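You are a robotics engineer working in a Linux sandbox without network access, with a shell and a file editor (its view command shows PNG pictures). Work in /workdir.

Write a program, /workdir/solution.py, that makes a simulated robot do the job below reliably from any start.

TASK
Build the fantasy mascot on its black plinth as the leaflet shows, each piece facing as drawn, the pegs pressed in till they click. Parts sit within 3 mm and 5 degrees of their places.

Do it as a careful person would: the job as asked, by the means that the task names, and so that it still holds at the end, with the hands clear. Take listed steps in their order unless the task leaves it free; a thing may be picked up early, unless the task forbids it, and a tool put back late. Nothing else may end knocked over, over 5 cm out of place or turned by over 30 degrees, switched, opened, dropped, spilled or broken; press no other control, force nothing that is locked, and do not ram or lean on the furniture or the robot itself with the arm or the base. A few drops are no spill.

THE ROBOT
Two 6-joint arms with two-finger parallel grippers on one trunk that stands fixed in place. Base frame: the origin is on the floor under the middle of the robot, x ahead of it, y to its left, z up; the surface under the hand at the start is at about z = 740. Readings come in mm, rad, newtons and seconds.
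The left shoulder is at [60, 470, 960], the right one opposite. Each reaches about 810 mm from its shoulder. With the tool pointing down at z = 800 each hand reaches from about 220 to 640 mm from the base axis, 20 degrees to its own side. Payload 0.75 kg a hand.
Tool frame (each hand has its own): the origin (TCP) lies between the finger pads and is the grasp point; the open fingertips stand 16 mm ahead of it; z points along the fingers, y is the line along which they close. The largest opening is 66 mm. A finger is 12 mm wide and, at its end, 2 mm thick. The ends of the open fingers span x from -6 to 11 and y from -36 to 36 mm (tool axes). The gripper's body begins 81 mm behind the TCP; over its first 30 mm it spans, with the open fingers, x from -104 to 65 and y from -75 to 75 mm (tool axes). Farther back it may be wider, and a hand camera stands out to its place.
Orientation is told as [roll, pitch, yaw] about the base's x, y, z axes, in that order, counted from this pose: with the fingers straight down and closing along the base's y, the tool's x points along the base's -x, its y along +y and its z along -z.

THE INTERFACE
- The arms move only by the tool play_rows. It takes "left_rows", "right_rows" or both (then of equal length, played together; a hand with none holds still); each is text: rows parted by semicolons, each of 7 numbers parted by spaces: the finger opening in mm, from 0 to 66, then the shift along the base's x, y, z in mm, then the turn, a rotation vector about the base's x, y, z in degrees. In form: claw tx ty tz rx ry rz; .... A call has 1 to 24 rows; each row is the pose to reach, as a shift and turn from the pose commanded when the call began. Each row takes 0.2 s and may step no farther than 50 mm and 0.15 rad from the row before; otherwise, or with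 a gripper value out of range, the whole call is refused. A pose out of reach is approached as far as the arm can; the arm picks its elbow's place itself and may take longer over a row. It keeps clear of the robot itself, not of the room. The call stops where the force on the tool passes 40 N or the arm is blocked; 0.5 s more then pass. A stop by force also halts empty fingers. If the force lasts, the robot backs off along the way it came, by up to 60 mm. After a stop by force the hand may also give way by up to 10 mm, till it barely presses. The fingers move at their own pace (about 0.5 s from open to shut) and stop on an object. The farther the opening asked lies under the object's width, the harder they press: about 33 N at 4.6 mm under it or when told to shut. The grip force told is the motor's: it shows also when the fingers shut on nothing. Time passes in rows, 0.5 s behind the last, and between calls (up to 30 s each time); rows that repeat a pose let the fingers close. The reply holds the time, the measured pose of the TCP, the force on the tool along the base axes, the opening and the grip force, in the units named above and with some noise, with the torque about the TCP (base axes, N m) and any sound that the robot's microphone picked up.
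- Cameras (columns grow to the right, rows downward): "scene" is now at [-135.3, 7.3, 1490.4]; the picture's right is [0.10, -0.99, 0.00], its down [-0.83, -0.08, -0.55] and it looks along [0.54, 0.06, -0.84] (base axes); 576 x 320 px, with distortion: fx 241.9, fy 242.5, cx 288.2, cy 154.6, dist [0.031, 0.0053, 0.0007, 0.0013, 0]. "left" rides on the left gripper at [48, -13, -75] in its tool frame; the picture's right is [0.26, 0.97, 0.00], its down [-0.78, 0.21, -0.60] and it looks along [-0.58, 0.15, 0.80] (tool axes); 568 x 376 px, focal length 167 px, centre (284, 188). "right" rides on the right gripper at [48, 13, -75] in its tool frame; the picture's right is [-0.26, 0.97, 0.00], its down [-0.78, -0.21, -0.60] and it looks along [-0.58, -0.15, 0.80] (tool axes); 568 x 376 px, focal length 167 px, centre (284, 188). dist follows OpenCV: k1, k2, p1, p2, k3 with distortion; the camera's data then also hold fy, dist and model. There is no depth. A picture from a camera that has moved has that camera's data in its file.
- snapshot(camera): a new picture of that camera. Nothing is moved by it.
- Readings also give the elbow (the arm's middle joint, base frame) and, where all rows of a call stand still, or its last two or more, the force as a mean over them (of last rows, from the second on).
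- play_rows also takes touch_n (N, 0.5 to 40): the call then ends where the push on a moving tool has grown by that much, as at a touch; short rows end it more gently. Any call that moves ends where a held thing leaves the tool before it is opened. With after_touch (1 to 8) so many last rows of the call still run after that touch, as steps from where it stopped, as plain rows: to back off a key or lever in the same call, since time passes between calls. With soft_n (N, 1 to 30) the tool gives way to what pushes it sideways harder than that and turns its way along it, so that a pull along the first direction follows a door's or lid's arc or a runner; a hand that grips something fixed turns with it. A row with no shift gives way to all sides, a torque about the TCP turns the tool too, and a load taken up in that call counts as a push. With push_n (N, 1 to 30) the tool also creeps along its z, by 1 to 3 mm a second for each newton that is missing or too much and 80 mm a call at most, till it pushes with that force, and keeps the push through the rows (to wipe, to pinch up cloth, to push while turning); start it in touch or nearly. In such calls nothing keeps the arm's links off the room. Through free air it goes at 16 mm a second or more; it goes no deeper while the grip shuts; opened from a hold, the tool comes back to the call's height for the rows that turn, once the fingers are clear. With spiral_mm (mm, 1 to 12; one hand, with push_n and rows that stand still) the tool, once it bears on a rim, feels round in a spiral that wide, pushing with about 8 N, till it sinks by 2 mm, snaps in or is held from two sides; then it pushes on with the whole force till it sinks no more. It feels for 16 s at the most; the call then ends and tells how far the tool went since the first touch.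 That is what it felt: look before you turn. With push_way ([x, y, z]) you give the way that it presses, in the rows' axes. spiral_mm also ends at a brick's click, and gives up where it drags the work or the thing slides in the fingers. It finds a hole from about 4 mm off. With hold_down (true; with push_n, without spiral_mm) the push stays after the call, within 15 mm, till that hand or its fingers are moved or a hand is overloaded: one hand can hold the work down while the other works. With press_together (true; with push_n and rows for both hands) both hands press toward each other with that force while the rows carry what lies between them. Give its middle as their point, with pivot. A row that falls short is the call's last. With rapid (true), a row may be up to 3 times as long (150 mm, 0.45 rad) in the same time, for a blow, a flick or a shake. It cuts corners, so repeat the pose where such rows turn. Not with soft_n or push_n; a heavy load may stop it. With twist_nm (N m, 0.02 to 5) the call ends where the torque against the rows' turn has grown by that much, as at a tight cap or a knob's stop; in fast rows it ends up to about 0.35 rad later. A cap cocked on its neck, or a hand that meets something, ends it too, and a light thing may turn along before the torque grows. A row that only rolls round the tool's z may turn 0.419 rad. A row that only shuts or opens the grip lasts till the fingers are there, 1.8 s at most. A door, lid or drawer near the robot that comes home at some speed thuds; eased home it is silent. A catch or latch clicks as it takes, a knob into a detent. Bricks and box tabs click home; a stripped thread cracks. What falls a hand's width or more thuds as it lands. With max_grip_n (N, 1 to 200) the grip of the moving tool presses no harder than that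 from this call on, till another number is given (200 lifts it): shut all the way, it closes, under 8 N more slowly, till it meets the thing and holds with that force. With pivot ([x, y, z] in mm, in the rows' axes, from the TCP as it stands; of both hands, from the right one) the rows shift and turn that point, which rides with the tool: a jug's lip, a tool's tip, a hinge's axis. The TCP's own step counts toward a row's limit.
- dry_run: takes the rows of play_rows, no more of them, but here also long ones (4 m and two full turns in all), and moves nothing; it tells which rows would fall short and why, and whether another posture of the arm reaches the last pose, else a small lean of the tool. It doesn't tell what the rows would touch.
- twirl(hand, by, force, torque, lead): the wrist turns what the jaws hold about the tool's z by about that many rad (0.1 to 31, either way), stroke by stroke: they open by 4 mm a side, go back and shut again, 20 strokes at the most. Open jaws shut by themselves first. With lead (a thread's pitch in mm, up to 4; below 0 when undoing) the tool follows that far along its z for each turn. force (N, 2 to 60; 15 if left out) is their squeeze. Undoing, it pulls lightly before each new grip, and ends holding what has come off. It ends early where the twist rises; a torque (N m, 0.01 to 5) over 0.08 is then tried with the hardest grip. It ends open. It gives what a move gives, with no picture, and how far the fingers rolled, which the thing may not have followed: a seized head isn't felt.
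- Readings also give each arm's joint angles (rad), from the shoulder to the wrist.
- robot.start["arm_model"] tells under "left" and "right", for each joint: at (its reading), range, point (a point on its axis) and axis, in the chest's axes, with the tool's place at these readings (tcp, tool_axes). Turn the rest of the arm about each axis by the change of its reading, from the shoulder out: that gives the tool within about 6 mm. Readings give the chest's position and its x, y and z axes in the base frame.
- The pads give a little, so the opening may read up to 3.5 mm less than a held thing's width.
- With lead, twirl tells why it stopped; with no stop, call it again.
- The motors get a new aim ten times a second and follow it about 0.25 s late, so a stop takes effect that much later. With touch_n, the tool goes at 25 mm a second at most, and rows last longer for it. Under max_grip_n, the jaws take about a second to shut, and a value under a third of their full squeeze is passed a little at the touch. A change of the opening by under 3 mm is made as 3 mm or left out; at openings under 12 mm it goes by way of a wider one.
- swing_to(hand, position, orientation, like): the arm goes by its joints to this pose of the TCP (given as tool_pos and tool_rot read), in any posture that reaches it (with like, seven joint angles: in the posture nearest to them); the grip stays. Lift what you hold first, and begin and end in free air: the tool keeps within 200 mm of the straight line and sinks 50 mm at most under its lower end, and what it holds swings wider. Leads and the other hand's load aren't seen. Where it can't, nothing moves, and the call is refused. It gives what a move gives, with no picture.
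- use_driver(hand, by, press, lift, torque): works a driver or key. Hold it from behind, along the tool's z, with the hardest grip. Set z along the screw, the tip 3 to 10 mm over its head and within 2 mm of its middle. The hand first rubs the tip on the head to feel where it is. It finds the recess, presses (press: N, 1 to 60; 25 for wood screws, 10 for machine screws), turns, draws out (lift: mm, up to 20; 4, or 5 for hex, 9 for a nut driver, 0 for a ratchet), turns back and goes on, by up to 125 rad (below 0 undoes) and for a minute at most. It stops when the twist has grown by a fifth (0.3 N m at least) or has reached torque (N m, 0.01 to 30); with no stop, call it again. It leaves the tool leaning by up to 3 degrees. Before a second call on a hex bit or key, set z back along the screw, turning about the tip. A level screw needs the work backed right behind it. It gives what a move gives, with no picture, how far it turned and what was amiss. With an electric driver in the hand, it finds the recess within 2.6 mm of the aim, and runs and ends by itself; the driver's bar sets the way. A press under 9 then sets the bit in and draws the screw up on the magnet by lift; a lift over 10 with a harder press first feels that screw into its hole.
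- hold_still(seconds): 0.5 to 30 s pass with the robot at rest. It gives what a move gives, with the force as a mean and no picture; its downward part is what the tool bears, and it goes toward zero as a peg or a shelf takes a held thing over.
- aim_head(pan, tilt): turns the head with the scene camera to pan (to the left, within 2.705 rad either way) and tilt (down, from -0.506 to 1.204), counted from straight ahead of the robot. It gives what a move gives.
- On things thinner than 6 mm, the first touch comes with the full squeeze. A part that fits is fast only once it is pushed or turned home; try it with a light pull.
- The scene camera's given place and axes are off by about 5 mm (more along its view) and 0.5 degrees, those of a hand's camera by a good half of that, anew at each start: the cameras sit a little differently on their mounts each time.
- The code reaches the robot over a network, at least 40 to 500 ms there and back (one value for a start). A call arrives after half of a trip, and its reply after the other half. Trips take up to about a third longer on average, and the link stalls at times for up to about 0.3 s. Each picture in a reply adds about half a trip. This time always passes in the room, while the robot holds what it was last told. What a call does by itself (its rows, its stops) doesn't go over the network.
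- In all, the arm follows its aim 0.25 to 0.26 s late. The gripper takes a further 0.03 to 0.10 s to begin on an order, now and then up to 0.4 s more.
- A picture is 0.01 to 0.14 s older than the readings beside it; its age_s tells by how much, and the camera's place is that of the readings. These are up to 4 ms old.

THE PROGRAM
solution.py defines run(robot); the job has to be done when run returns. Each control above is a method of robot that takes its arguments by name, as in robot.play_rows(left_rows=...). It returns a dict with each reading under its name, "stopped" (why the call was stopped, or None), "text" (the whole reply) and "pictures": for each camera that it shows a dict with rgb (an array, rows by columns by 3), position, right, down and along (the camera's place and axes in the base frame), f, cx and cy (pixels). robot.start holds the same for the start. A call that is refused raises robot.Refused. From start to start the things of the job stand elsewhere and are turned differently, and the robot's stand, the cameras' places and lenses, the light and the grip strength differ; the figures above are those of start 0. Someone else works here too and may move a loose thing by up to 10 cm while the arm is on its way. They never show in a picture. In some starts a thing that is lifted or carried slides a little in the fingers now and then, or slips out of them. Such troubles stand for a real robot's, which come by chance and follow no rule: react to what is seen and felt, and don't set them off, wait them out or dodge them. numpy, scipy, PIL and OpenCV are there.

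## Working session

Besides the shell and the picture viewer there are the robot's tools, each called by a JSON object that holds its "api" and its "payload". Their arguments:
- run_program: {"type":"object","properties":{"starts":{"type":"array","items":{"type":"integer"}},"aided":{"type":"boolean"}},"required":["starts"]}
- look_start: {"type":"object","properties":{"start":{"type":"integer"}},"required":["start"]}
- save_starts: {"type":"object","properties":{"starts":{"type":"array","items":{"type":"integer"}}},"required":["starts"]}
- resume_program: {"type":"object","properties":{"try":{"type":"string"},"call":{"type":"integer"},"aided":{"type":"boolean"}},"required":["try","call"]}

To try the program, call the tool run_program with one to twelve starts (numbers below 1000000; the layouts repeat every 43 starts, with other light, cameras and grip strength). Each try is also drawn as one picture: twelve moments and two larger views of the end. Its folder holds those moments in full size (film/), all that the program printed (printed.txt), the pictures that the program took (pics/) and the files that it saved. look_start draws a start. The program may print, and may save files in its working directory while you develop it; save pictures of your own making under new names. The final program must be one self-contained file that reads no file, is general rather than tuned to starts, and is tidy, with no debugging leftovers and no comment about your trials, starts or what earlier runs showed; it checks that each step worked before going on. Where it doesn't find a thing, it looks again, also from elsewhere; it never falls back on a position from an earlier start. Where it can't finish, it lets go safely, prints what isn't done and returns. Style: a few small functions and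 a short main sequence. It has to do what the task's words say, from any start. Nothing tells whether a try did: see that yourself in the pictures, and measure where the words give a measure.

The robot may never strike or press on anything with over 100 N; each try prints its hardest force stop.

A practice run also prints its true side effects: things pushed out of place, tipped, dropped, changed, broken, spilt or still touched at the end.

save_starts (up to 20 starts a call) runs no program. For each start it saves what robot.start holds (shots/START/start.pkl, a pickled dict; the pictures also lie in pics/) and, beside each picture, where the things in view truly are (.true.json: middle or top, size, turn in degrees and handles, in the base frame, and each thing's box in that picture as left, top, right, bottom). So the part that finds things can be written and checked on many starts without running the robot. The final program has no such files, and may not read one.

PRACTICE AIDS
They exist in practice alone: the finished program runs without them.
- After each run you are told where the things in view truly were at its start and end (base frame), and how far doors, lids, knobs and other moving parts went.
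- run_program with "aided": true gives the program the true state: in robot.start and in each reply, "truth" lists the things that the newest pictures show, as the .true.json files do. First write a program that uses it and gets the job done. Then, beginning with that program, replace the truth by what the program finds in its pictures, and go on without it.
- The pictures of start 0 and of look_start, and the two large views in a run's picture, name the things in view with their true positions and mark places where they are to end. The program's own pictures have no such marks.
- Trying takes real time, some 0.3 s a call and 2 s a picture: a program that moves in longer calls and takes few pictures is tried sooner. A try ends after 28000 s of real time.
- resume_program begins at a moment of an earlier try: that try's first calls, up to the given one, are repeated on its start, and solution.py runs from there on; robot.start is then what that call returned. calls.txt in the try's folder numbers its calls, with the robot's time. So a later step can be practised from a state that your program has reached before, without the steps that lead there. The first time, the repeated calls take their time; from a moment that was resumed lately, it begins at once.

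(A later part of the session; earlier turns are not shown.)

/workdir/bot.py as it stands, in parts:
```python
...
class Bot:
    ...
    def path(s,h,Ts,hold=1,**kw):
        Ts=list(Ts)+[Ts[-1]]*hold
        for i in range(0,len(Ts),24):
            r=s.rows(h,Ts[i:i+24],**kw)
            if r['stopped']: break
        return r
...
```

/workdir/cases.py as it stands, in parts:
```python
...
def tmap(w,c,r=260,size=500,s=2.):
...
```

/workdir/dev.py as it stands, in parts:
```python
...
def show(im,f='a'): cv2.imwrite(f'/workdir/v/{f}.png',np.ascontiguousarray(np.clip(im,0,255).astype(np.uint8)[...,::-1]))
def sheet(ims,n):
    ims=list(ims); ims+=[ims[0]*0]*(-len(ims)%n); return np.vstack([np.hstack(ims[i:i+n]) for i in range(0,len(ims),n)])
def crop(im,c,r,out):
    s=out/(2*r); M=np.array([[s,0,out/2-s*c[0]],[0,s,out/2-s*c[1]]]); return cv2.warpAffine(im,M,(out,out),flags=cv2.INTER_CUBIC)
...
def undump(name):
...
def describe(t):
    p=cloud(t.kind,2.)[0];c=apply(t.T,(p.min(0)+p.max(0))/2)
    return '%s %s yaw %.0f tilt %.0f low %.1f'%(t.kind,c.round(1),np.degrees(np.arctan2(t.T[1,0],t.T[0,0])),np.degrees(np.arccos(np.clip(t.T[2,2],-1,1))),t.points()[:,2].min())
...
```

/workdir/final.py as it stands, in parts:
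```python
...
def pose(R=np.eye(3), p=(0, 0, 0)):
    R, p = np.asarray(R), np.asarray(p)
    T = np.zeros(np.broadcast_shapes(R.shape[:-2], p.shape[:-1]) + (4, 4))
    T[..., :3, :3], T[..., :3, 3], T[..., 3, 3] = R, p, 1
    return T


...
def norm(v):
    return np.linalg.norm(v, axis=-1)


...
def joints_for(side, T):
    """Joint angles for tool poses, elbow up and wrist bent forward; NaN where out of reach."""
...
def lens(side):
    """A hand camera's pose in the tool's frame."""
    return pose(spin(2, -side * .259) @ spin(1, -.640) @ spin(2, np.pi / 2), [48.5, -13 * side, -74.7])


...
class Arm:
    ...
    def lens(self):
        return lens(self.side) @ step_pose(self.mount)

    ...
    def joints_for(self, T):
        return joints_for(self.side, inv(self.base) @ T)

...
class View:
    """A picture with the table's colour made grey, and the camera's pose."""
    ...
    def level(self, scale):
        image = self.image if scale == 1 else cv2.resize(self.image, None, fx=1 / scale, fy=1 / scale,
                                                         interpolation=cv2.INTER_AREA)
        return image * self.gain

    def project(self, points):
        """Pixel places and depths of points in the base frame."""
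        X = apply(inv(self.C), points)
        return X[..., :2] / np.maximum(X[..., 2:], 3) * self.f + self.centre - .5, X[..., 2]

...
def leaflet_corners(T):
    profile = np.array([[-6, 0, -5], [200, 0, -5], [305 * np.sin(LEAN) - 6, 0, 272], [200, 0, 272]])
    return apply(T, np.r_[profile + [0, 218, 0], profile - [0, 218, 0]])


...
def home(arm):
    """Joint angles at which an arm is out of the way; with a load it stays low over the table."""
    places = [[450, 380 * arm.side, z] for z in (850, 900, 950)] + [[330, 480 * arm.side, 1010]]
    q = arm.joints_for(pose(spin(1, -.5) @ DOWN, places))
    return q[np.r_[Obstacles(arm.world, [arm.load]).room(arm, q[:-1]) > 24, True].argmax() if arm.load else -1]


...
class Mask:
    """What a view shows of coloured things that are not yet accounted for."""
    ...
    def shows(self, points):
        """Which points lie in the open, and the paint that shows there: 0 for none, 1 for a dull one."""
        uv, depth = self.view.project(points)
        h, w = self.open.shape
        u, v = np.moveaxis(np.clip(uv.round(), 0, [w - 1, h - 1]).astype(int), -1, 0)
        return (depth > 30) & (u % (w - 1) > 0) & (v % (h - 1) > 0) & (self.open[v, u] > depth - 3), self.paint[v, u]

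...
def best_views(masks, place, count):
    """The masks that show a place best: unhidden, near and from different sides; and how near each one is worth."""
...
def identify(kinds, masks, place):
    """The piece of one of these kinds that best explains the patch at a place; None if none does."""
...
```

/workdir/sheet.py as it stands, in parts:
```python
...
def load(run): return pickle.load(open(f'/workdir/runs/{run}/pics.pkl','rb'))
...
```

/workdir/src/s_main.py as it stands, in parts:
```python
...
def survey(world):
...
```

```bash
cd /workdir; cat src/g_world.py src/h_view.py
```

```text
# ---------------------------------------------------------------- what is where

TABLE, DECK = 740., 762.
# Sections of a finger: z, x from, x to, y from, y to (y counts from half the opening).
FINGER = np.array([[16, -2, 10, 0, 2], [0, -4.5, 12, 1, 8.5], [-38, -16, 20, 6, 22], [-47, -20, 23, 7, 25.5],
                   [-57, -22, 25, 7.5, 25.5], [-62, -20, 20, 8, 30], [-75, -20, 20, 8, 30]])
FINGER_Z = np.array([15, 12.5, 9.5, 6, 2, -3, -9, -16, -24, -33, -43, -53, -66])
# The rest of a hand as balls: x, y, z, radius.
PALM = np.array([[0, y, -92, 26] for y in range(-57, 58, 19)] + [[46, y, -90, 22] for y in (-13, 13)]
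                + [[-35, 0, -115, 26], [-55, 0, -112, 26], [0, 0, -130, 38], [0, 0, -165, 38], [0, 0, -200, 38]]
                + [[x, y, z, 19] for x in (-68, -88) for y in (-9, 9) for z in (-97, -117)], float)


def finger_section(z):
    return [np.interp(-z, -FINGER[:, 0], column) for column in FINGER.T[1:]]


def finger_balls():
    x0, x1, y0, y1 = finger_section(FINGER_Z)
    r = (y1 - y0) / 2
    return np.vstack([np.c_[x0 + r + (x1 - x0 - 2 * r) * k, y0 + r, FINGER_Z, r] for k in np.linspace(0, 1, 3)])


def hand_balls(opening):
    """Balls that fill a hand, in the tool's frame, for one opening or many."""
    fingers = finger_balls() + np.multiply.outer(opening, [[0, .5, 0, 0]])
    return np.concatenate([fingers, fingers * [1, -1, 1, 1], np.broadcast_to(PALM, np.shape(opening) + PALM.shape)], -2)


def hand_solids(opening):
    """Corners of the convex blocks that a hand hides things behind."""
    levels = (17, 11, 5, -2, -12, -24, -38, -47, -57, -75)
    sections = []
    for z in levels:
        x0, x1, y0, y1 = finger_section(z)
        rim = (17 - z) / 25
        sections.append(box((x0 - rim, x1 + rim), np.array([y0 - rim / 2, y1 + rim]) + opening / 2, [z]))
    slices = [np.vstack(pair) * [1, side, 1] for pair in zip(sections, sections[1:]) for side in (1, -1)]
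    return slices + [box((-22, 22), (-77, 77), (-72, -112)), box((-106, -20), (-28, 28), (-80, -135)),
                     box((-35, 35), (-35, 35), (-112, -220)), box((22, 67), (-30, 30), (-72, -110))]


class Thing:
    def __init__(self, kind, T):
        self.kind, self.T, self.seated = kind, T, False

    def points(self, step=2.):
        return apply(self.T, cloud(self.kind, step)[0])

    @property
    def middle(self):
        points = self.points(4.)
        return (points.min(0) + points.max(0)) / 2


class World:
    """The arms, the pieces with the plinth first, and the outlines of the racks and of the leaflet."""

    def __init__(self, robot):
        self.robot, self.clicks = robot, 0
        left, right = self.arms = [Arm(self, name) for name in SIDES]
        left.other, right.other = right, left
        self.things, self.racks, self.leaflet, self.clutter = [], [], None, np.zeros((0, 3))
        self.greys = {name: [] for name in ('scene', *SIDES)}
        self.extent = np.array([[400., -300], [450, 300]])

    def call(self, control, **arguments):
        """Works one of the robot's controls, and takes note of the readings and the sounds."""
        try:
            reply = getattr(self.robot, control)(**arguments)
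        except self.robot.Refused as refusal:
            raise Trouble('a move was refused') from refusal
        self.clicks += str(reply.get('heard')).count('snap')
        for arm in self.arms:
            arm.note(reply)
        return reply

    def widen(self, places):
        """Takes note that the table reaches to these places."""
        places = np.r_[self.extent, places[:, :2]]
        self.extent = np.array([places.min(0), places.max(0)])

    @property
    def plinth(self):
        return self.things[0]

    def decks(self):
        """Corners of the tops of the plinth and of the racks."""
        return self.racks + [apply(thing.T, [[-105, -55, 0], [105, -55, 0], [105, 55, 0], [-105, 55, 0]])
                             for thing in self.things[:1]]

    def blocks(self):
        """The plinth and the racks as the planes round them."""
        return [planes_of(np.r_[top, top - 100 * UP]) for top in self.decks()]
# ---------------------------------------------------------------- pictures

Fit = namedtuple('Fit', 'misfit pixels covariance frames')


class View:
    """A picture with the table's colour made grey, and the camera's pose."""

    def __init__(self, world, name, picture):
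        self.world, self.f = world, picture['f']
        self.centre = np.array([picture['cx'], picture['cy']])
        self.image = picture['rgb']
        axes = Rotation.from_matrix(np.array([picture[k] for k in ('right', 'down', 'along')]).T).as_matrix()
        self.C = pose(axes, picture['position'])
        self.arm, self.hands = next((arm for arm in world.arms if arm.name == name), None), []
        if self.arm:
            self.arm.note_pose(self.C @ inv(lens(self.arm.side)))
            self.reading = self.arm.reading
            self.hands = [(arm, arm.reading, arm.opening) for arm in world.arms]
            self.recalibrate()
        else:
            K = np.array([[self.f, 0, self.centre[0]], [0, picture.get('fy', self.f), self.centre[1]], [0, 0, 1]])
            self.image = cv2.undistort(self.image, K, np.array(picture.get('dist', np.zeros(5))))
        pixels = self.image[:150:3, ::3].reshape(-1, 3).astype(float)
        top = pixels.max(1)
        dull = (top - pixels.min(1) < .3 * top) & (top > 70) & (top < 245)
        greys = world.greys[name]
        if len(greys) < 15 and (dull.mean() > .3 or not greys):
            greys.append(np.median(pixels[dull], 0))
        self.gain = (150 / np.median(greys, 0)).astype(np.float32)

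    def recalibrate(self):
        self.tool = self.arm.pose_at(self.reading + self.arm.offset)
        self.C = self.tool @ self.arm.lens

    @lru_cache(maxsize=16)
    def level(self, scale):
        image = self.image if scale == 1 else cv2.resize(self.image, None, fx=1 / scale, fy=1 / scale,
                                                         interpolation=cv2.INTER_AREA)
        return image * self.gain

    def project(self, points):
        """Pixel places and depths of points in the base frame."""
        X = apply(inv(self.C), points)
        return X[..., :2] / np.maximum(X[..., 2:], 3) * self.f + self.centre - .5, X[..., 2]

    def drift(self, arm):
        """The move that takes what a hand holds now back to where it was in this picture."""
        return next((arm.pose_at(reading + arm.offset) @ inv(arm.tool) for each, reading, _ in self.hands if each is arm), pose())

    def sample(self, image, points, outside=0):
        """An image's values where a 2D array of points shows."""
        uv = self.project(points)[0].astype(np.float32)
        return cv2.remap(image, uv, None, cv2.INTER_LINEAR, borderValue=[outside] * 4)

    def fill(self, image, corners, value):
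        """Paints where the convex solid with these corners shows."""
        uv, depth = self.project(corners)
        if depth.max() > 5:
            cv2.fillConvexPoly(image, cv2.convexHull(np.clip(uv, -9000, 9000).round().astype(np.int32)), float(value))

    def front(self, without=()):
        """For each pixel, the depth of the nearest thing that is known to be there."""
        front = np.full(self.image.shape[:2], 1e4, np.float32)
        solids = []
        for arm, reading, opening in self.hands:
            tool = arm.pose_at(reading + arm.offset)
            solids += [apply(tool, solid) for solid in hand_solids(opening)[:-3 if arm is self.arm else None]]
        for depth, solid in sorted(((self.project(s)[1].mean(), s) for s in solids), key=lambda pair: -pair[0]):
            if depth > 0:
                self.fill(front, solid, depth - 4)
        rows, columns = np.ogrid[:front.shape[0], :front.shape[1]]
        a, b, c = self.C[2, :3]
        fall = -(a * (columns + .5 - self.centre[0]) + b * (rows + .5 - self.centre[1])) / self.f - c
        decks = np.zeros(front.shape, np.uint8)
        for corners in self.world.decks():
            self.fill(decks, corners, 1)
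        depth = (self.C[2, 3] - DECK + 2) / np.maximum(fall, 1e-3)
        front = np.where(decks > 0, np.minimum(front, depth), front).astype(np.float32)
        if self.arm:
            front[self.blacks() > 0] = 0
        for thing in self.world.things[1:]:
            if thing not in without:
                self.cover(front, thing)
        return front

    def blacks(self):
        """Where large black things other than the plinth show: parts of the robot."""
        red, green, blue = cv2.split(blur(self.level(1), 1))
        top = cv2.max(cv2.max(red, green), blue)
        black = ((top < 62) & (top - cv2.min(cv2.min(red, green), blue) < 14)).astype(np.uint8)
        self.fill(black, apply(self.world.plinth.T, box((-150, 150), (-100, 100), (0, -22))), 0)
        return grow(shrink(black, 13), 9)

    def step(self, thing, pixels):
        """The spacing of a model's points at which they lie about so many pixels apart."""
        depth = np.sort(self.project(apply(thing.T, cloud(thing.kind, 4.)[0][::9]))[1])
        depth = max(depth[len(depth) // 5], 45)
        return float(2 ** (np.round(2 * np.log2(depth / self.f * pixels)) / 2))

    def cover(self, front, thing):
        h, w = front.shape
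        uv, depth = self.project(thing.points(4.))
        if not ((depth > 10) & (np.abs(uv - [w / 2, h / 2]) < [w / 2, h / 2]).all(1)).any():
            return
        uv, depth = self.project(thing.points(min(self.step(thing, 2), 4.)))
        u, v = uv.round().astype(int).T
        i = (depth > 10) & (u >= 0) & (u < w) & (v >= 0) & (v < h)
        nearest = np.full(h * w, 1e4, np.float32)
        np.minimum.at(nearest, v[i] * w + u[i], depth[i])
        np.minimum(front, shrink(nearest.reshape(h, w), 4), out=front)


def snapshot(world, name):
    return View(world, name, world.robot.snapshot(camera=name)['pictures'][name])


def doubt_depth(kind, T, H, g):
    """Normal equations for the pose T that allow for an error of the distance, as one picture tells it poorly."""
    ray = np.r_[apply(T, middle_of(kind)) @ T[:3, :3], 0, 0, 0] * .6 / length_of(kind)
    along = H @ ray / (1 + ray @ H @ ray)
    return H - np.outer(along, H @ ray), g - along * (ray @ g)


def fit(groups, views, spread, grains=(2, 2, 1, 1, 1), sway=(1., .005), hidden=None, holder=None):
    """Moves groups of things, each as one, till they match the views.

    spread (mm, rad) tells for each group how far off it may be, sway the same for the cameras;
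    grains are the sizes of a pixel, round by round. The first group rides with the holder, if one is given.
    Returns for each group its misfit and the information on its pose, taken at its first thing.
    """
    n = len(groups)
    frames = [group[0].T @ shift(*middle_of(group[0].kind)) for group in groups]
    priors = block_diag(*[weight(*s) for s in spread], *[weight(*s) for s in np.broadcast_to(sway, (len(views), 2))])
    fronts = {(view, thing): hidden[v] if hidden else view.front([thing])
              for v, view in enumerate(views) for group in groups for thing in group}
    total, cameras = np.zeros(len(priors)), [view.C for view in views]
    for grain in grains:
        H, g, sums = priors.copy(), -priors @ total, np.zeros((3, n))
        for (k, group), (v, view) in product(enumerate(groups), enumerate(views)):
            for thing in group:
                T = inv(cameras[v]) @ view.drift(None if k else holder) @ thing.T
                level = int(np.clip(grain * view.f / max(apply(T, middle_of(thing.kind))[2], 40) + .3, 1, 4))
                model = cloud(thing.kind, view.step(thing, .65 * level))
                found = compare(view, fronts[view, thing], model, T, level, thing.kind != 'plinth')
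                if found:
                    J = np.zeros((6, len(priors)))
                    J[:, 6 * k:6 * k + 6] = adjoint(inv(thing.T) @ frames[k])
                    J[:, 6 * (n + v):6 * (n + v) + 6] = -adjoint(inv(T))
                    normal, pull = doubt_depth(thing.kind, T, *found[:2])
                    H, g = H + J.T @ normal @ J, g + J.T @ pull
                    sums[:, k] += found[2] * found[3] ** .5, found[3] ** .5, found[3]
        step = 1.3 * np.linalg.solve(H, g)
        total += step
        moves = step_pose(step.reshape(-1, 6))
        for k, group in enumerate(groups):
            for thing in group:
                thing.T = frames[k] @ moves[k] @ inv(frames[k]) @ thing.T
            frames[k] = frames[k] @ moves[k]
        cameras = [C @ move for C, move in zip(cameras, moves[n:])]
    return Fit(np.where(sums[2] > 0, sums[0] / np.maximum(sums[1], 1), 1), sums[2], inv(H), frames)
```

```bash
cd /workdir; cat src/i_find.py; ls runs/044_start45/pics | wc -l; ls runs/044_start45/pics | head -5; sed -n 1,12p runs/044_start45/calls.txt | cut -c1-200
```

```text
# ---------------------------------------------------------------- finding the plinth, the leaflet and the racks

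RANDOM = np.random.default_rng(0)
REACH = np.array([[140., -635.], [800., 635.]])
LEAN = .513
RACKS = np.array([[140, 211], [211, 140], [221, 221]])
# The leaflet's brightness in squares of 20 mm.
LEAFLET = ('765655655556699999999', '788768787887799879989', '888888888866899989989', '864376668646885799789',
           '845674447645876788579', '788877887678765687788', '788778877897788878888', '887888778846897989799',
           '786887478647886988699', '786885468877785786588', '676678877888766567778', '875888833698850122008',
           '864888852598822222218', '874788831288850121008', '766677767777765556657')


def upright(places, z):
    """Poses for rows of x, y and yaw."""
    places = np.asarray(places, float)
    return pose(spin(2, places[..., 2]), np.concatenate([places[..., :2], np.full_like(places[..., :1], z)], -1))


def likeness(view, image, points, values, poses):
    """Correlation of a flat pattern with the picture; the image's last channel tells where it may be used."""
    scores = []
    for i in range(0, len(poses), 2000):
        seen = view.sample(image, apply(poses[i:i + 2000], points))
        seen, used = seen[..., :-1], seen[..., -1:]
        a, b = ((c - (c * used).sum(1, keepdims=True) / (used.sum(1, keepdims=True) + 1)) * used for c in (seen, values))
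        total = (a * b).sum((1, 2)) / np.sqrt((a * a).sum((1, 2)) * (b * b).sum((1, 2)) + 1)
        scores.append(total * np.sqrt(used.mean((1, 2))))
    return np.concatenate(scores)


def find_flat(views, points, values, z, low, high, count):
    """The best pose of a pattern that stands at height z, within bounds on x, y and yaw, and its score."""
    images, middle = [], apply(upright(np.add(low, high) / 2, z), points.mean(0))
    for view in views:
        image = view.level(1) if values.shape[1] == 3 else view.level(1).mean(2)
        sigma = 6 * view.f / max(view.project(middle)[1], 100)
        images.append(np.dstack([blur(image, max(sigma - .7, .5)), view.front(view.world.things) > 100]).astype(np.float32))
    places = RANDOM.uniform(low, high, (count, 3))
    for spread in (1, .6, .3, .15, 0):
        scores = np.mean([likeness(view, image, points, values.astype(np.float32), upright(places, z))
                          for view, image in zip(views, images)], 0)
        best = places[np.argsort(-scores)[:40]]
        places = np.r_[best, np.repeat(best, 12, 0) + RANDOM.normal(size=(480, 3)) * spread * np.array([8, 8, .08])]
    return upright(best[0], z), scores.max()


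def place_of(T):
    return np.r_[T[:2, 3], np.arctan2(T[1, 0], T[0, 0])]


def bounds(near, mm, rad):
    """Bounds on x, y and yaw round a pose, and how many places to try within them."""
    return place_of(near) - [mm, mm, rad], place_of(near) + [mm, mm, rad], 800


def find_plinth(views, near=None):
    points, _, colours = cloud('plinth', 9.)
    within = ([*REACH[0], -np.pi], [*REACH[1], np.pi], 40000) if near is None else bounds(near, 60, .2)
    return find_flat(views, points, colours, DECK, *within)


def find_leaflet(views, near=None):
    """The pose of the leaflet's lower edge, with x leading away from its face."""
    up, left = np.mgrid[290:0:-20, 200:-201:-20].reshape(2, -1)
    points = np.c_[up * np.sin(LEAN), left, up * np.cos(LEAN)]
    values = 25. * np.array([list(row) for row in LEAFLET], int).reshape(-1, 1)
    within = ([400, -500, -.5], [1000, 500, .5], 20000) if near is None else bounds(near, 30, .06)
    return find_flat(views, points, values, TABLE + 2, *within)


def leaflet_corners(T):
    profile = np.array([[-6, 0, -5], [200, 0, -5], [305 * np.sin(LEAN) - 6, 0, 272], [200, 0, 272]])
    return apply(T, np.r_[profile + [0, 218, 0], profile - [0, 218, 0]])


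def table_grid(step, z):
    x, y = np.mgrid[REACH[0, 0]:REACH[1, 0]:step, REACH[0, 1]:REACH[1, 1]:step]
    return np.dstack([x, y, np.full_like(x, z)])


def vivid(image):
    hue, saturation, value = cv2.split(cv2.cvtColor(image, cv2.COLOR_RGB2HSV))
    least = np.where((hue > 20) & (hue < 55), .6, .3)
    return ((saturation > least) & (saturation * value > 20)).astype(np.uint8)


def wooden(image):
    hue, saturation, value = cv2.split(cv2.cvtColor(image, cv2.COLOR_RGB2HSV))
    return (hue > 18) & (hue < 46) & (saturation > .17) & (saturation < .58) & (value > 60)


def settle_rack(views, images, middle, sides, yaw):
    """The corners of a rack, moved to where its wood ends in the pictures."""
    halves = np.tile(RACKS[norm(RACKS - sides).argmin()] / 2, 2)
    R = spin(2, yaw + np.linspace(-.05, .05, 21)[:, None] + np.arange(4) * np.pi / 2)
    outward, along = np.add.outer(halves, np.arange(-13, 14)), np.outer(np.roll(halves, 1), np.linspace(-.85, .85, 16))
    edges = middle + np.einsum('tsij,soaj->tsoai', R, np.stack(np.broadcast_arrays(outward[..., None], along[:, None], 0), -1))
    votes = 0
    for view, image in zip(views, images):
        facing = R[10, :, :, 0] @ (view.C[:3, 3] - middle) > halves
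        points = edges - np.outer(facing, (DECK - TABLE) * UP)[:, None, None]
        warmth, free = view.sample(image, points.reshape(-1, 16, 3)).T.swapaxes(1, 2).reshape(2, *points.shape[:-1])
        free = (free[:, :, 2:] * free[:, :, :-2] > .9) & (view.project(points[:, :, :1])[1] > 50)
        votes += ((warmth[:, :, :-2] - warmth[:, :, 2:]) * free).sum(-1)
    votes = votes[:, :2] + votes[:, 2:, ::-1]
    best = votes.max(2).sum(1).argmax()
    corners = np.array([[1, 1], [-1, 1], [-1, -1], [1, -1]]) * halves[:2] + votes[best].argmax(1) - 12
    return middle + corners @ R[best, 0, :, :2].T


def find_racks(views):
    """Outlines of the areas at the racks' height that are wood in the pictures."""
    grid, images = table_grid(2., DECK), []
    wood, other = np.zeros((2,) + grid.shape[:2], np.float32)
    for view in views:
        image = blur(view.level(1), 1)
        free = (view.front(view.world.things) > 100) & (grow(vivid(image), 3) == 0)
        images.append(np.dstack([(image[..., 0] - image[..., 2]) / (image.sum(2) + 20), free]).astype(np.float32))
        shares = view.sample(np.dstack([wooden(image) & free, free]).astype(np.float32), grid)
        shares *= (view.project(grid)[1] > 50)[..., None]
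        wood, other = wood + shares[..., 0], other + shares[..., 1] - shares[..., 0]
    mask = ((wood > 1.5) & (other < .25 * wood)).astype(np.uint8)
    mask = grow(shrink(shrink(grow(mask, 5), 5), 9), 9)
    racks = []
    for contour in cv2.findContours(mask.T.copy(), cv2.RETR_EXTERNAL, cv2.CHAIN_APPROX_NONE)[0]:
        if cv2.contourArea(contour) > 2500:
            middle, sides, degrees = cv2.minAreaRect(2 * contour)
            racks.append(settle_rack(views, images, np.r_[middle + REACH[0], DECK], sides, np.radians(degrees)))
    return racks


# ---------------------------------------------------------------- calibration

Sighting = namedtuple('Sighting', 'view seen whiten')


def sighting(view, thing, grains=(3, 3, 1, 1)):
    """A thing's pose in one camera's frame, with the matrix that scales its errors; None if it doesn't match."""
    before = thing.T
    result = fit([[thing]], [view], [(20, .2)], grains, sway=(.35, .002))
    seen, thing.T = inv(view.C) @ thing.T, before
    if result.misfit[0] < .35 and result.pixels[0] > 300:
        to_middle = adjoint(inv(result.frames[0]) @ view.C @ seen)
        return Sighting(view, seen, np.linalg.inv(np.linalg.cholesky(result.covariance[:6, :6])) @ to_middle)


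def calibrate(world, sightings):
    """Finds the arms' joint offsets, camera mounts and footings that agree best with sightings of the plinth."""
    expected = np.tile([.015] * 3 + [.04] * 3 + [1.8] * 3 + [.004] * 3 + [3] * 3 + [.006] * 3, 2)

    def errors(x):
        for arm, (offset, mount, footing) in zip(world.arms, (x[:-3] * expected).reshape(2, 3, 6)):
            shoulder = shift(60, 470 * arm.side, 960)
            arm.offset, arm.mount, arm.base = offset, mount, shoulder @ step_pose(footing) @ inv(shoulder)
        world.plinth.T, out = upright(x[-3:], DECK), [x[:-3]]
        for s in sightings:
            s.view.recalibrate()
            error = s.whiten @ step_of(inv(s.view.C @ s.seen) @ world.plinth.T)
            out.append(error / (1 + error @ error / 40) ** .25)
        return np.concatenate(out)

    result = least_squares(errors, np.r_[0 * expected, place_of(world.plinth.T)], method='lm', ftol=1e-4)
    return norm(errors(result.x)[len(expected):].reshape(-1, 6))
1438
000_left.json
000_left.png
000_right.json
000_right.png
000_scene.json
1 0.9 s swing_to
2 1.9 s swing_to
3 4.5 s play_rows
4 5.8 s aim_head
5 6.0 s snapshot
6 13.1 s play_rows
7 14.1 s play_rows
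8 14.4 s snapshot
9 17.3 s play_rows
10 17.6 s snapshot
11 23.2 s play_rows
12 23.5 s snapshot
```

```bash
cd /workdir; cat > t_a.py <<'E'
from cases import *
import json
w=undump('runs/044_start45/survey.pkl')[0]
print(w.leaflet.round(2)); print(leaflet_corners(w.leaflet).round(0))
a=tmap(w,[500,-100],260,600)
# pictures of the place
P=np.array([585,-205,745.])
out=[]
fs=sorted(glob.glob('runs/044_start45/pics/*.json'))
best=[]
for f in fs:
    d=json.load(open(f))
    if 'scene' in f: continue
    pos=np.array(d['position']);R=np.array([d['right'],d['down'],d['along']]).T
    X=(P-pos)@R
    if X[2]>30:
        uv=X[:2]/X[2]*d['f']+[d['cx'],d['cy']]
        if 20<uv[0]<548 and 20<uv[1]<300 and int(os.path.basename(f)[:-5].split('_')[0])<340: best.append((norm(X),f,uv))
best.sort(key=lambda b:b[0])
ims=[]
for n,f,uv in best[:12]:
    im=cv2.imread(f[:-5]+'.png')[...,::-1].copy();print(round(n),f,uv.round())
    ims.append(crop(im,uv,60,200))
show(np.hstack([a,sheet(ims,4)]))
E
python3 t_a.py
```

```text
[[  1.    -0.     0.   606.06]
 [  0.     1.     0.   -19.79]
 [  0.     0.     1.   742.  ]
 [  0.     0.     0.     1.  ]]
[[ 600.  198.  737.]
 [ 806.  198.  737.]
 [ 750.  198. 1014.]
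 [ 806.  198. 1014.]
 [ 600. -238.  737.]
 [ 806. -238.  737.]
 [ 750. -238. 1014.]
 [ 806. -238. 1014.]]
133 runs/044_start45/pics/198_right.json [280.  79.]
143 runs/044_start45/pics/319_right.json [270.  89.]
144 runs/044_start45/pics/200_right.json [276.  87.]
145 runs/044_start45/pics/208_right.json [273.  91.]
145 runs/044_start45/pics/204_right.json [277.  88.]
146 runs/044_start45/pics/260_right.json [273.  84.]
147 runs/044_start45/pics/313_right.json [266.  84.]
148 runs/044_start45/pics/256_right.json [274.  81.]
148 runs/044_start45/pics/308_right.json [266.  81.]
150 runs/044_start45/pics/258_right.json [279.  90.]
150 runs/044_start45/pics/311_right.json [272.  79.]
153 runs/044_start45/pics/206_right.json [271.  85.]
```

View /workdir/v/a.png

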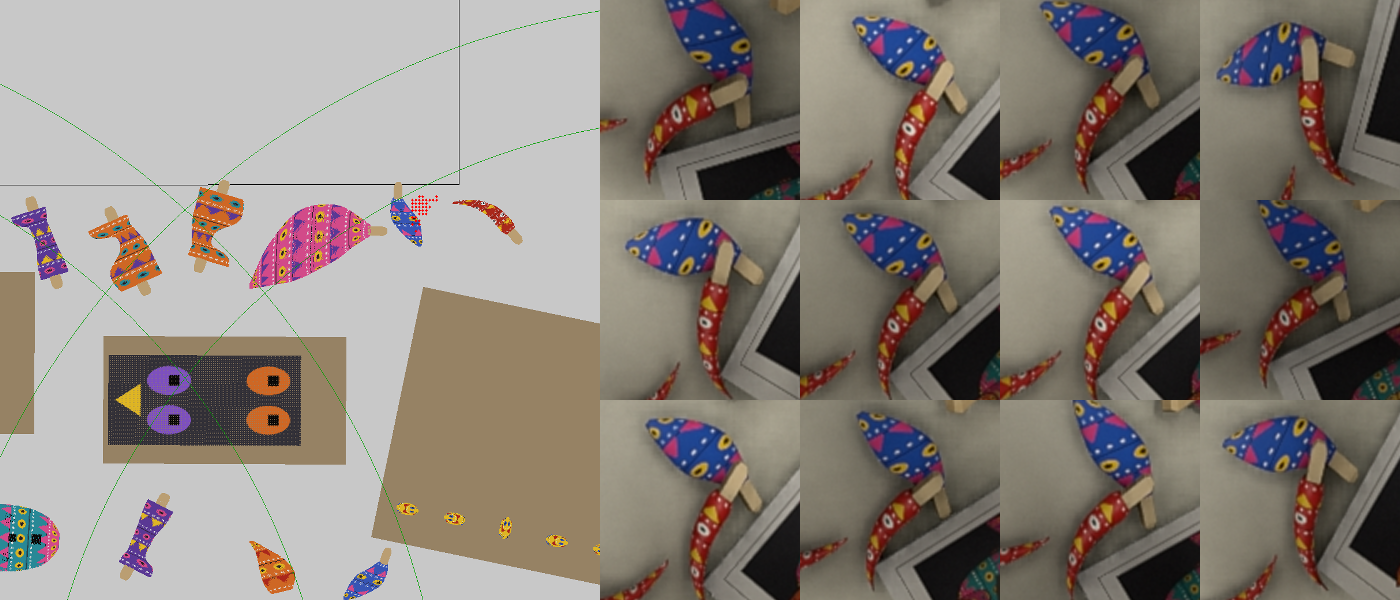

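```bash
cd /workdir; cat t4.py | head -40; echo ------; cat t6.py | head -40; echo -----; cat src/f_arm.py
```

```text
from cases import *
import dev
dev.say=lambda *a:0
def simulate(w,t,n=5,size=300):
    ims=[];c0=t.middle
    for k in range(n):
        t0=time.time();h=hardship(w,Obstacles(w,[t]),t);cost,who,deed=best_move(w,t)
        print('  hardship %.1f best %.1f'%(h,cost),deed and(deed.func.__name__,deed.args[1].name,who.kind),'%.0f s'%(time.time()-t0),flush=True)
        im=tmap(w,c0,130,size);P=lambda p:tuple(np.round(np.array([c0[1]-p[1],c0[0]-p[0]])*size/260+size/2).astype(int).tolist())
        if deed and deed.func is push:
            _,arm,_,start,stroke,out=deed.args;tip=apply(t.T@start.G[0],np.array([4,0,16.]));cv2.arrowedLine(im,P(tip),P(tip+stroke),(255,0,0),2);t.T=out
        ims.append(im)
        if not deed or deed.func is set_aside and who is t: break
        if deed.func is set_aside: w.things.remove(who)
    return ims+[ims[0]*0]*(n-len(ims))
if __name__=='__main__':
  ims=[]
  for run,k,i in(('041_start12','right wing',0),('041_start21','hind leg',0),('041_start17','left wing',0)):
    w=undump(f'runs/{run}/survey.pkl')[0];print(run);ims+=simulate(w,[t for t in w.things if t.kind==k][i])
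  show(sheet(ims,5))
------
from dev import *
import dev
dev.say=lambda *a:0
for run in sys.argv[1:]:
    w=undump((glob.glob(f'runs/{run}/survey.pkl')+glob.glob(f'runs/{run}/ck_survey*'))[0])[0];out=[];t0=time.time()
    for seat in SEATS:
        u=[u for u in w.things if u.kind==seat.kind and not u.seated]
        if not u: u=[Thing(seat.kind,None)];w.things+=u
        else:
            p=plan_picks(w,u[0],goal_of(w,seat));out.append('%s %s'%(seat.kind.replace('left ','l').replace('right ','r')[:6],'%.0f/%d'%(p[0][0],p[0][3]) if p else 'NONE'))
        u[0].T=goal_of(w,seat);u[0].seated=True
    print(run,', '.join(out),'%.0f s'%(time.time()-t0),flush=True)
-----
# ---------------------------------------------------------------- moving the arms


class Trouble(Exception):
    """A step did not work out."""


class Stopped(Trouble):
    """A move was cut short."""


class Arm:
    """One arm. Readings and aims are the motors' angles; q, tool and camera are the calibrated ones."""

    def __init__(self, world, name):
        self.world, self.name, self.side = world, name, SIDES[name]
        (self.offset, self.mount, self.trim), self.base = np.zeros((3, 6)), pose()
        self.claw, self.other, self.astray = 66., None, True
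        self.load, self.grip, self.grasp = None, None, None
        self.note(world.robot.start)
        self.aim = self.reading

    def note(self, reply):
        self.reading = np.delete(reply[self.name + '_joint angles'], 2)
        self.opening, self.force = reply[self.name + '_opening'], np.array(reply[self.name + '_ft_force'])
        R = Rotation.from_euler('xyz', reply[self.name + '_tool_rot']).as_matrix() @ DOWN
        self.note_pose(pose(R, reply[self.name + '_tool_pos']))

    def note_pose(self, T):
        """Takes the joint angles from the tool's pose, which is read more finely."""
        finer = joints_for(self.side, T)
        if np.abs(finer - self.reading).max() < .1:
            self.reading = finer
        if self.load:
            self.load.T = self.tool @ self.grip

    @property
    def q(self):
        return self.reading + self.offset

    @property
    def tool(self):
        return self.pose_at(self.q)

    @property
    def lens(self):
        return lens(self.side) @ step_pose(self.mount)

    def pose_at(self, q):
        return self.base @ chain(self.side, q)[0]

    def joints_for(self, T):
        return joints_for(self.side, inv(self.base) @ T)

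    def rows(self, aims):
        here, poses = chain(self.side, self.aim)[0], chain(self.side, aims)[0]
        turns = np.degrees(turn_of(poses[:, :3, :3] @ here[:3, :3].T))
        rows = np.c_[np.full(len(aims), self.claw), poses[:, :3, 3] - here[:3, 3], turns]
        return ';'.join(' '.join('%.3f' % value for value in row) for row in rows)

    def resync(self):
        """Commands the pose that the arm is in, so that its aim is known again."""
        self.aim, self.astray = resting_aim(self, self.q), True
        T = chain(self.side, self.aim)[0]
        angles = Rotation.from_matrix(T[:3, :3] @ DOWN).as_euler('xyz')
        with suppress(Trouble):
            reply = self.world.call('swing_to', hand=self.name, position=T[:3, 3].tolist(),
                                    orientation=angles.tolist(), like=np.insert(self.aim, 2, 0).tolist())
            self.astray = bool(cut_short(reply))


def row_steps(side, way, pace=1.):
    """Aims along a way in joint space, one for each row."""
    fine = np.vstack([np.linspace(a, b, 40, endpoint=False) for a, b in zip(way, way[1:])] + [way[-1]])
    T = chain(side, fine)[0]
    cost = np.max([norm(np.diff(T[:, :3, 3], axis=0)) / 45, np.abs(np.diff(fine, axis=0)).max(1) / .3,
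                   norm(turn_of(T[1:, :3, :3] @ np.swapaxes(T[:-1, :3, :3], 1, 2))) / .135], 0)
    cost = np.r_[0, np.cumsum(cost / pace + 1e-9)]
    marks = np.linspace(0, cost[-1], int(cost[-1]) + 2)[1:]
    return np.stack([np.interp(marks, cost, column) for column in fine.T], 1)


def cut_short(reply):
    return reply['stopped'] or 'out of reach' in reply['text']


def play(aims, rest=1, **options):
    """Plays a list of aims for each given arm and returns the last reply."""
    count = max(len(a) for a in aims.values()) + rest
    aims = {arm: np.array(a)[np.minimum(np.arange(count), len(a) - 1)] for arm, a in aims.items()}
    world = next(iter(aims)).world
    for i in range(0, count, 24):
        rows = {arm.name + '_rows': arm.rows(a[i:i + 24]) for arm, a in aims.items()}
        reply = world.call('play_rows', **rows, **options)
        for arm, a in aims.items():
            arm.aim = a[i:i + 24][-1]
        if cut_short(reply):
            say('CUT', [line for line in reply['text'].split('\n') if 'row' in line])  # DEV
            for arm in world.arms:
                arm.resync()
            break
    return reply
```

```bash
cd /workdir; cat > replay.py <<'E'
from cases import *
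import json
def view_from(w,f):
    d=json.load(open(f));name=f[:-5].split('_')[-1];d['rgb']=cv2.imread(f[:-5]+'.png')[...,::-1].copy()
    arm=next((a for a in w.arms if a.name==name),None)
    if arm:
        C=pose(Rotation.from_matrix(np.array([d[k] for k in('right','down','along')]).T).as_matrix(),d['position'])
        arm.reading=joints_for(arm.side,C@inv(lens(arm.side)));arm.other.reading=home(arm.other)
    v=View(w,name,d);v.call=int(os.path.basename(f).split('_')[0]);return v
def views_from(w,run,lo,hi):
    fs=[f for f in sorted(glob.glob(f'/workdir/runs/{run}/pics/*.json'),key=lambda f:int(os.path.basename(f).split('_')[0])) if lo<=int(os.path.basename(f).split('_')[0])<=hi and 'scene' not in f]
    return [view_from(w,f) for f in fs]
E
cat > t_a.py <<'E'
from replay import *
import dev
dev.say=print
w=undump('runs/044_start45/survey.pkl')[0]
V=views_from(w,'044_start45',40,215);print(len(V))
masks=[Mask(v) for v in V]
P=np.array([588,-205,747.])
ch=best_views(masks,P,4);print([(m.view.call,round(x)) for m,x in ch.items()])
near=[m for m in masks if m.view.call in(198,200,204,206,208)]
ims=[]
for m in near+list(ch):
    uv=m.view.project(P)[0];im=m.view.level(1).copy();im[m.open==0]*=.4;im[m.paint>1]=.5*im[m.paint>1]+[0,120,0]
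    around=P+box((-20,0,20),(-20,0,20),(4,14));ok=m.shows(around)[0];print(m.view.call,ok.mean())
    for u,o in zip(m.view.project(around)[0].round().astype(int),ok): cv2.circle(im,tuple(u.tolist()),1,(255,255,255) if o else (255,0,0),-1)
    ims.append(crop(im,uv,60,300))
show(sheet(ims,4))
t=identify(['left horn'],near[:4],P);print(t and describe(t))
E
python3 t_a.py
```

```text
82
[(204, 570), (134, 735), (198, 1651)]
198 0.3333333333333333
200 0.3333333333333333
204 0.5
206 0.5
208 0.5
204 0.5
134 0.5
198 0.3333333333333333
    [ 588. -205.  747.] [('left horn', 0.69), ('left horn', 0.77), ('left horn', 0.78)]
    [ 588. -205.  747.] [('left horn', 0.73)]
None
```

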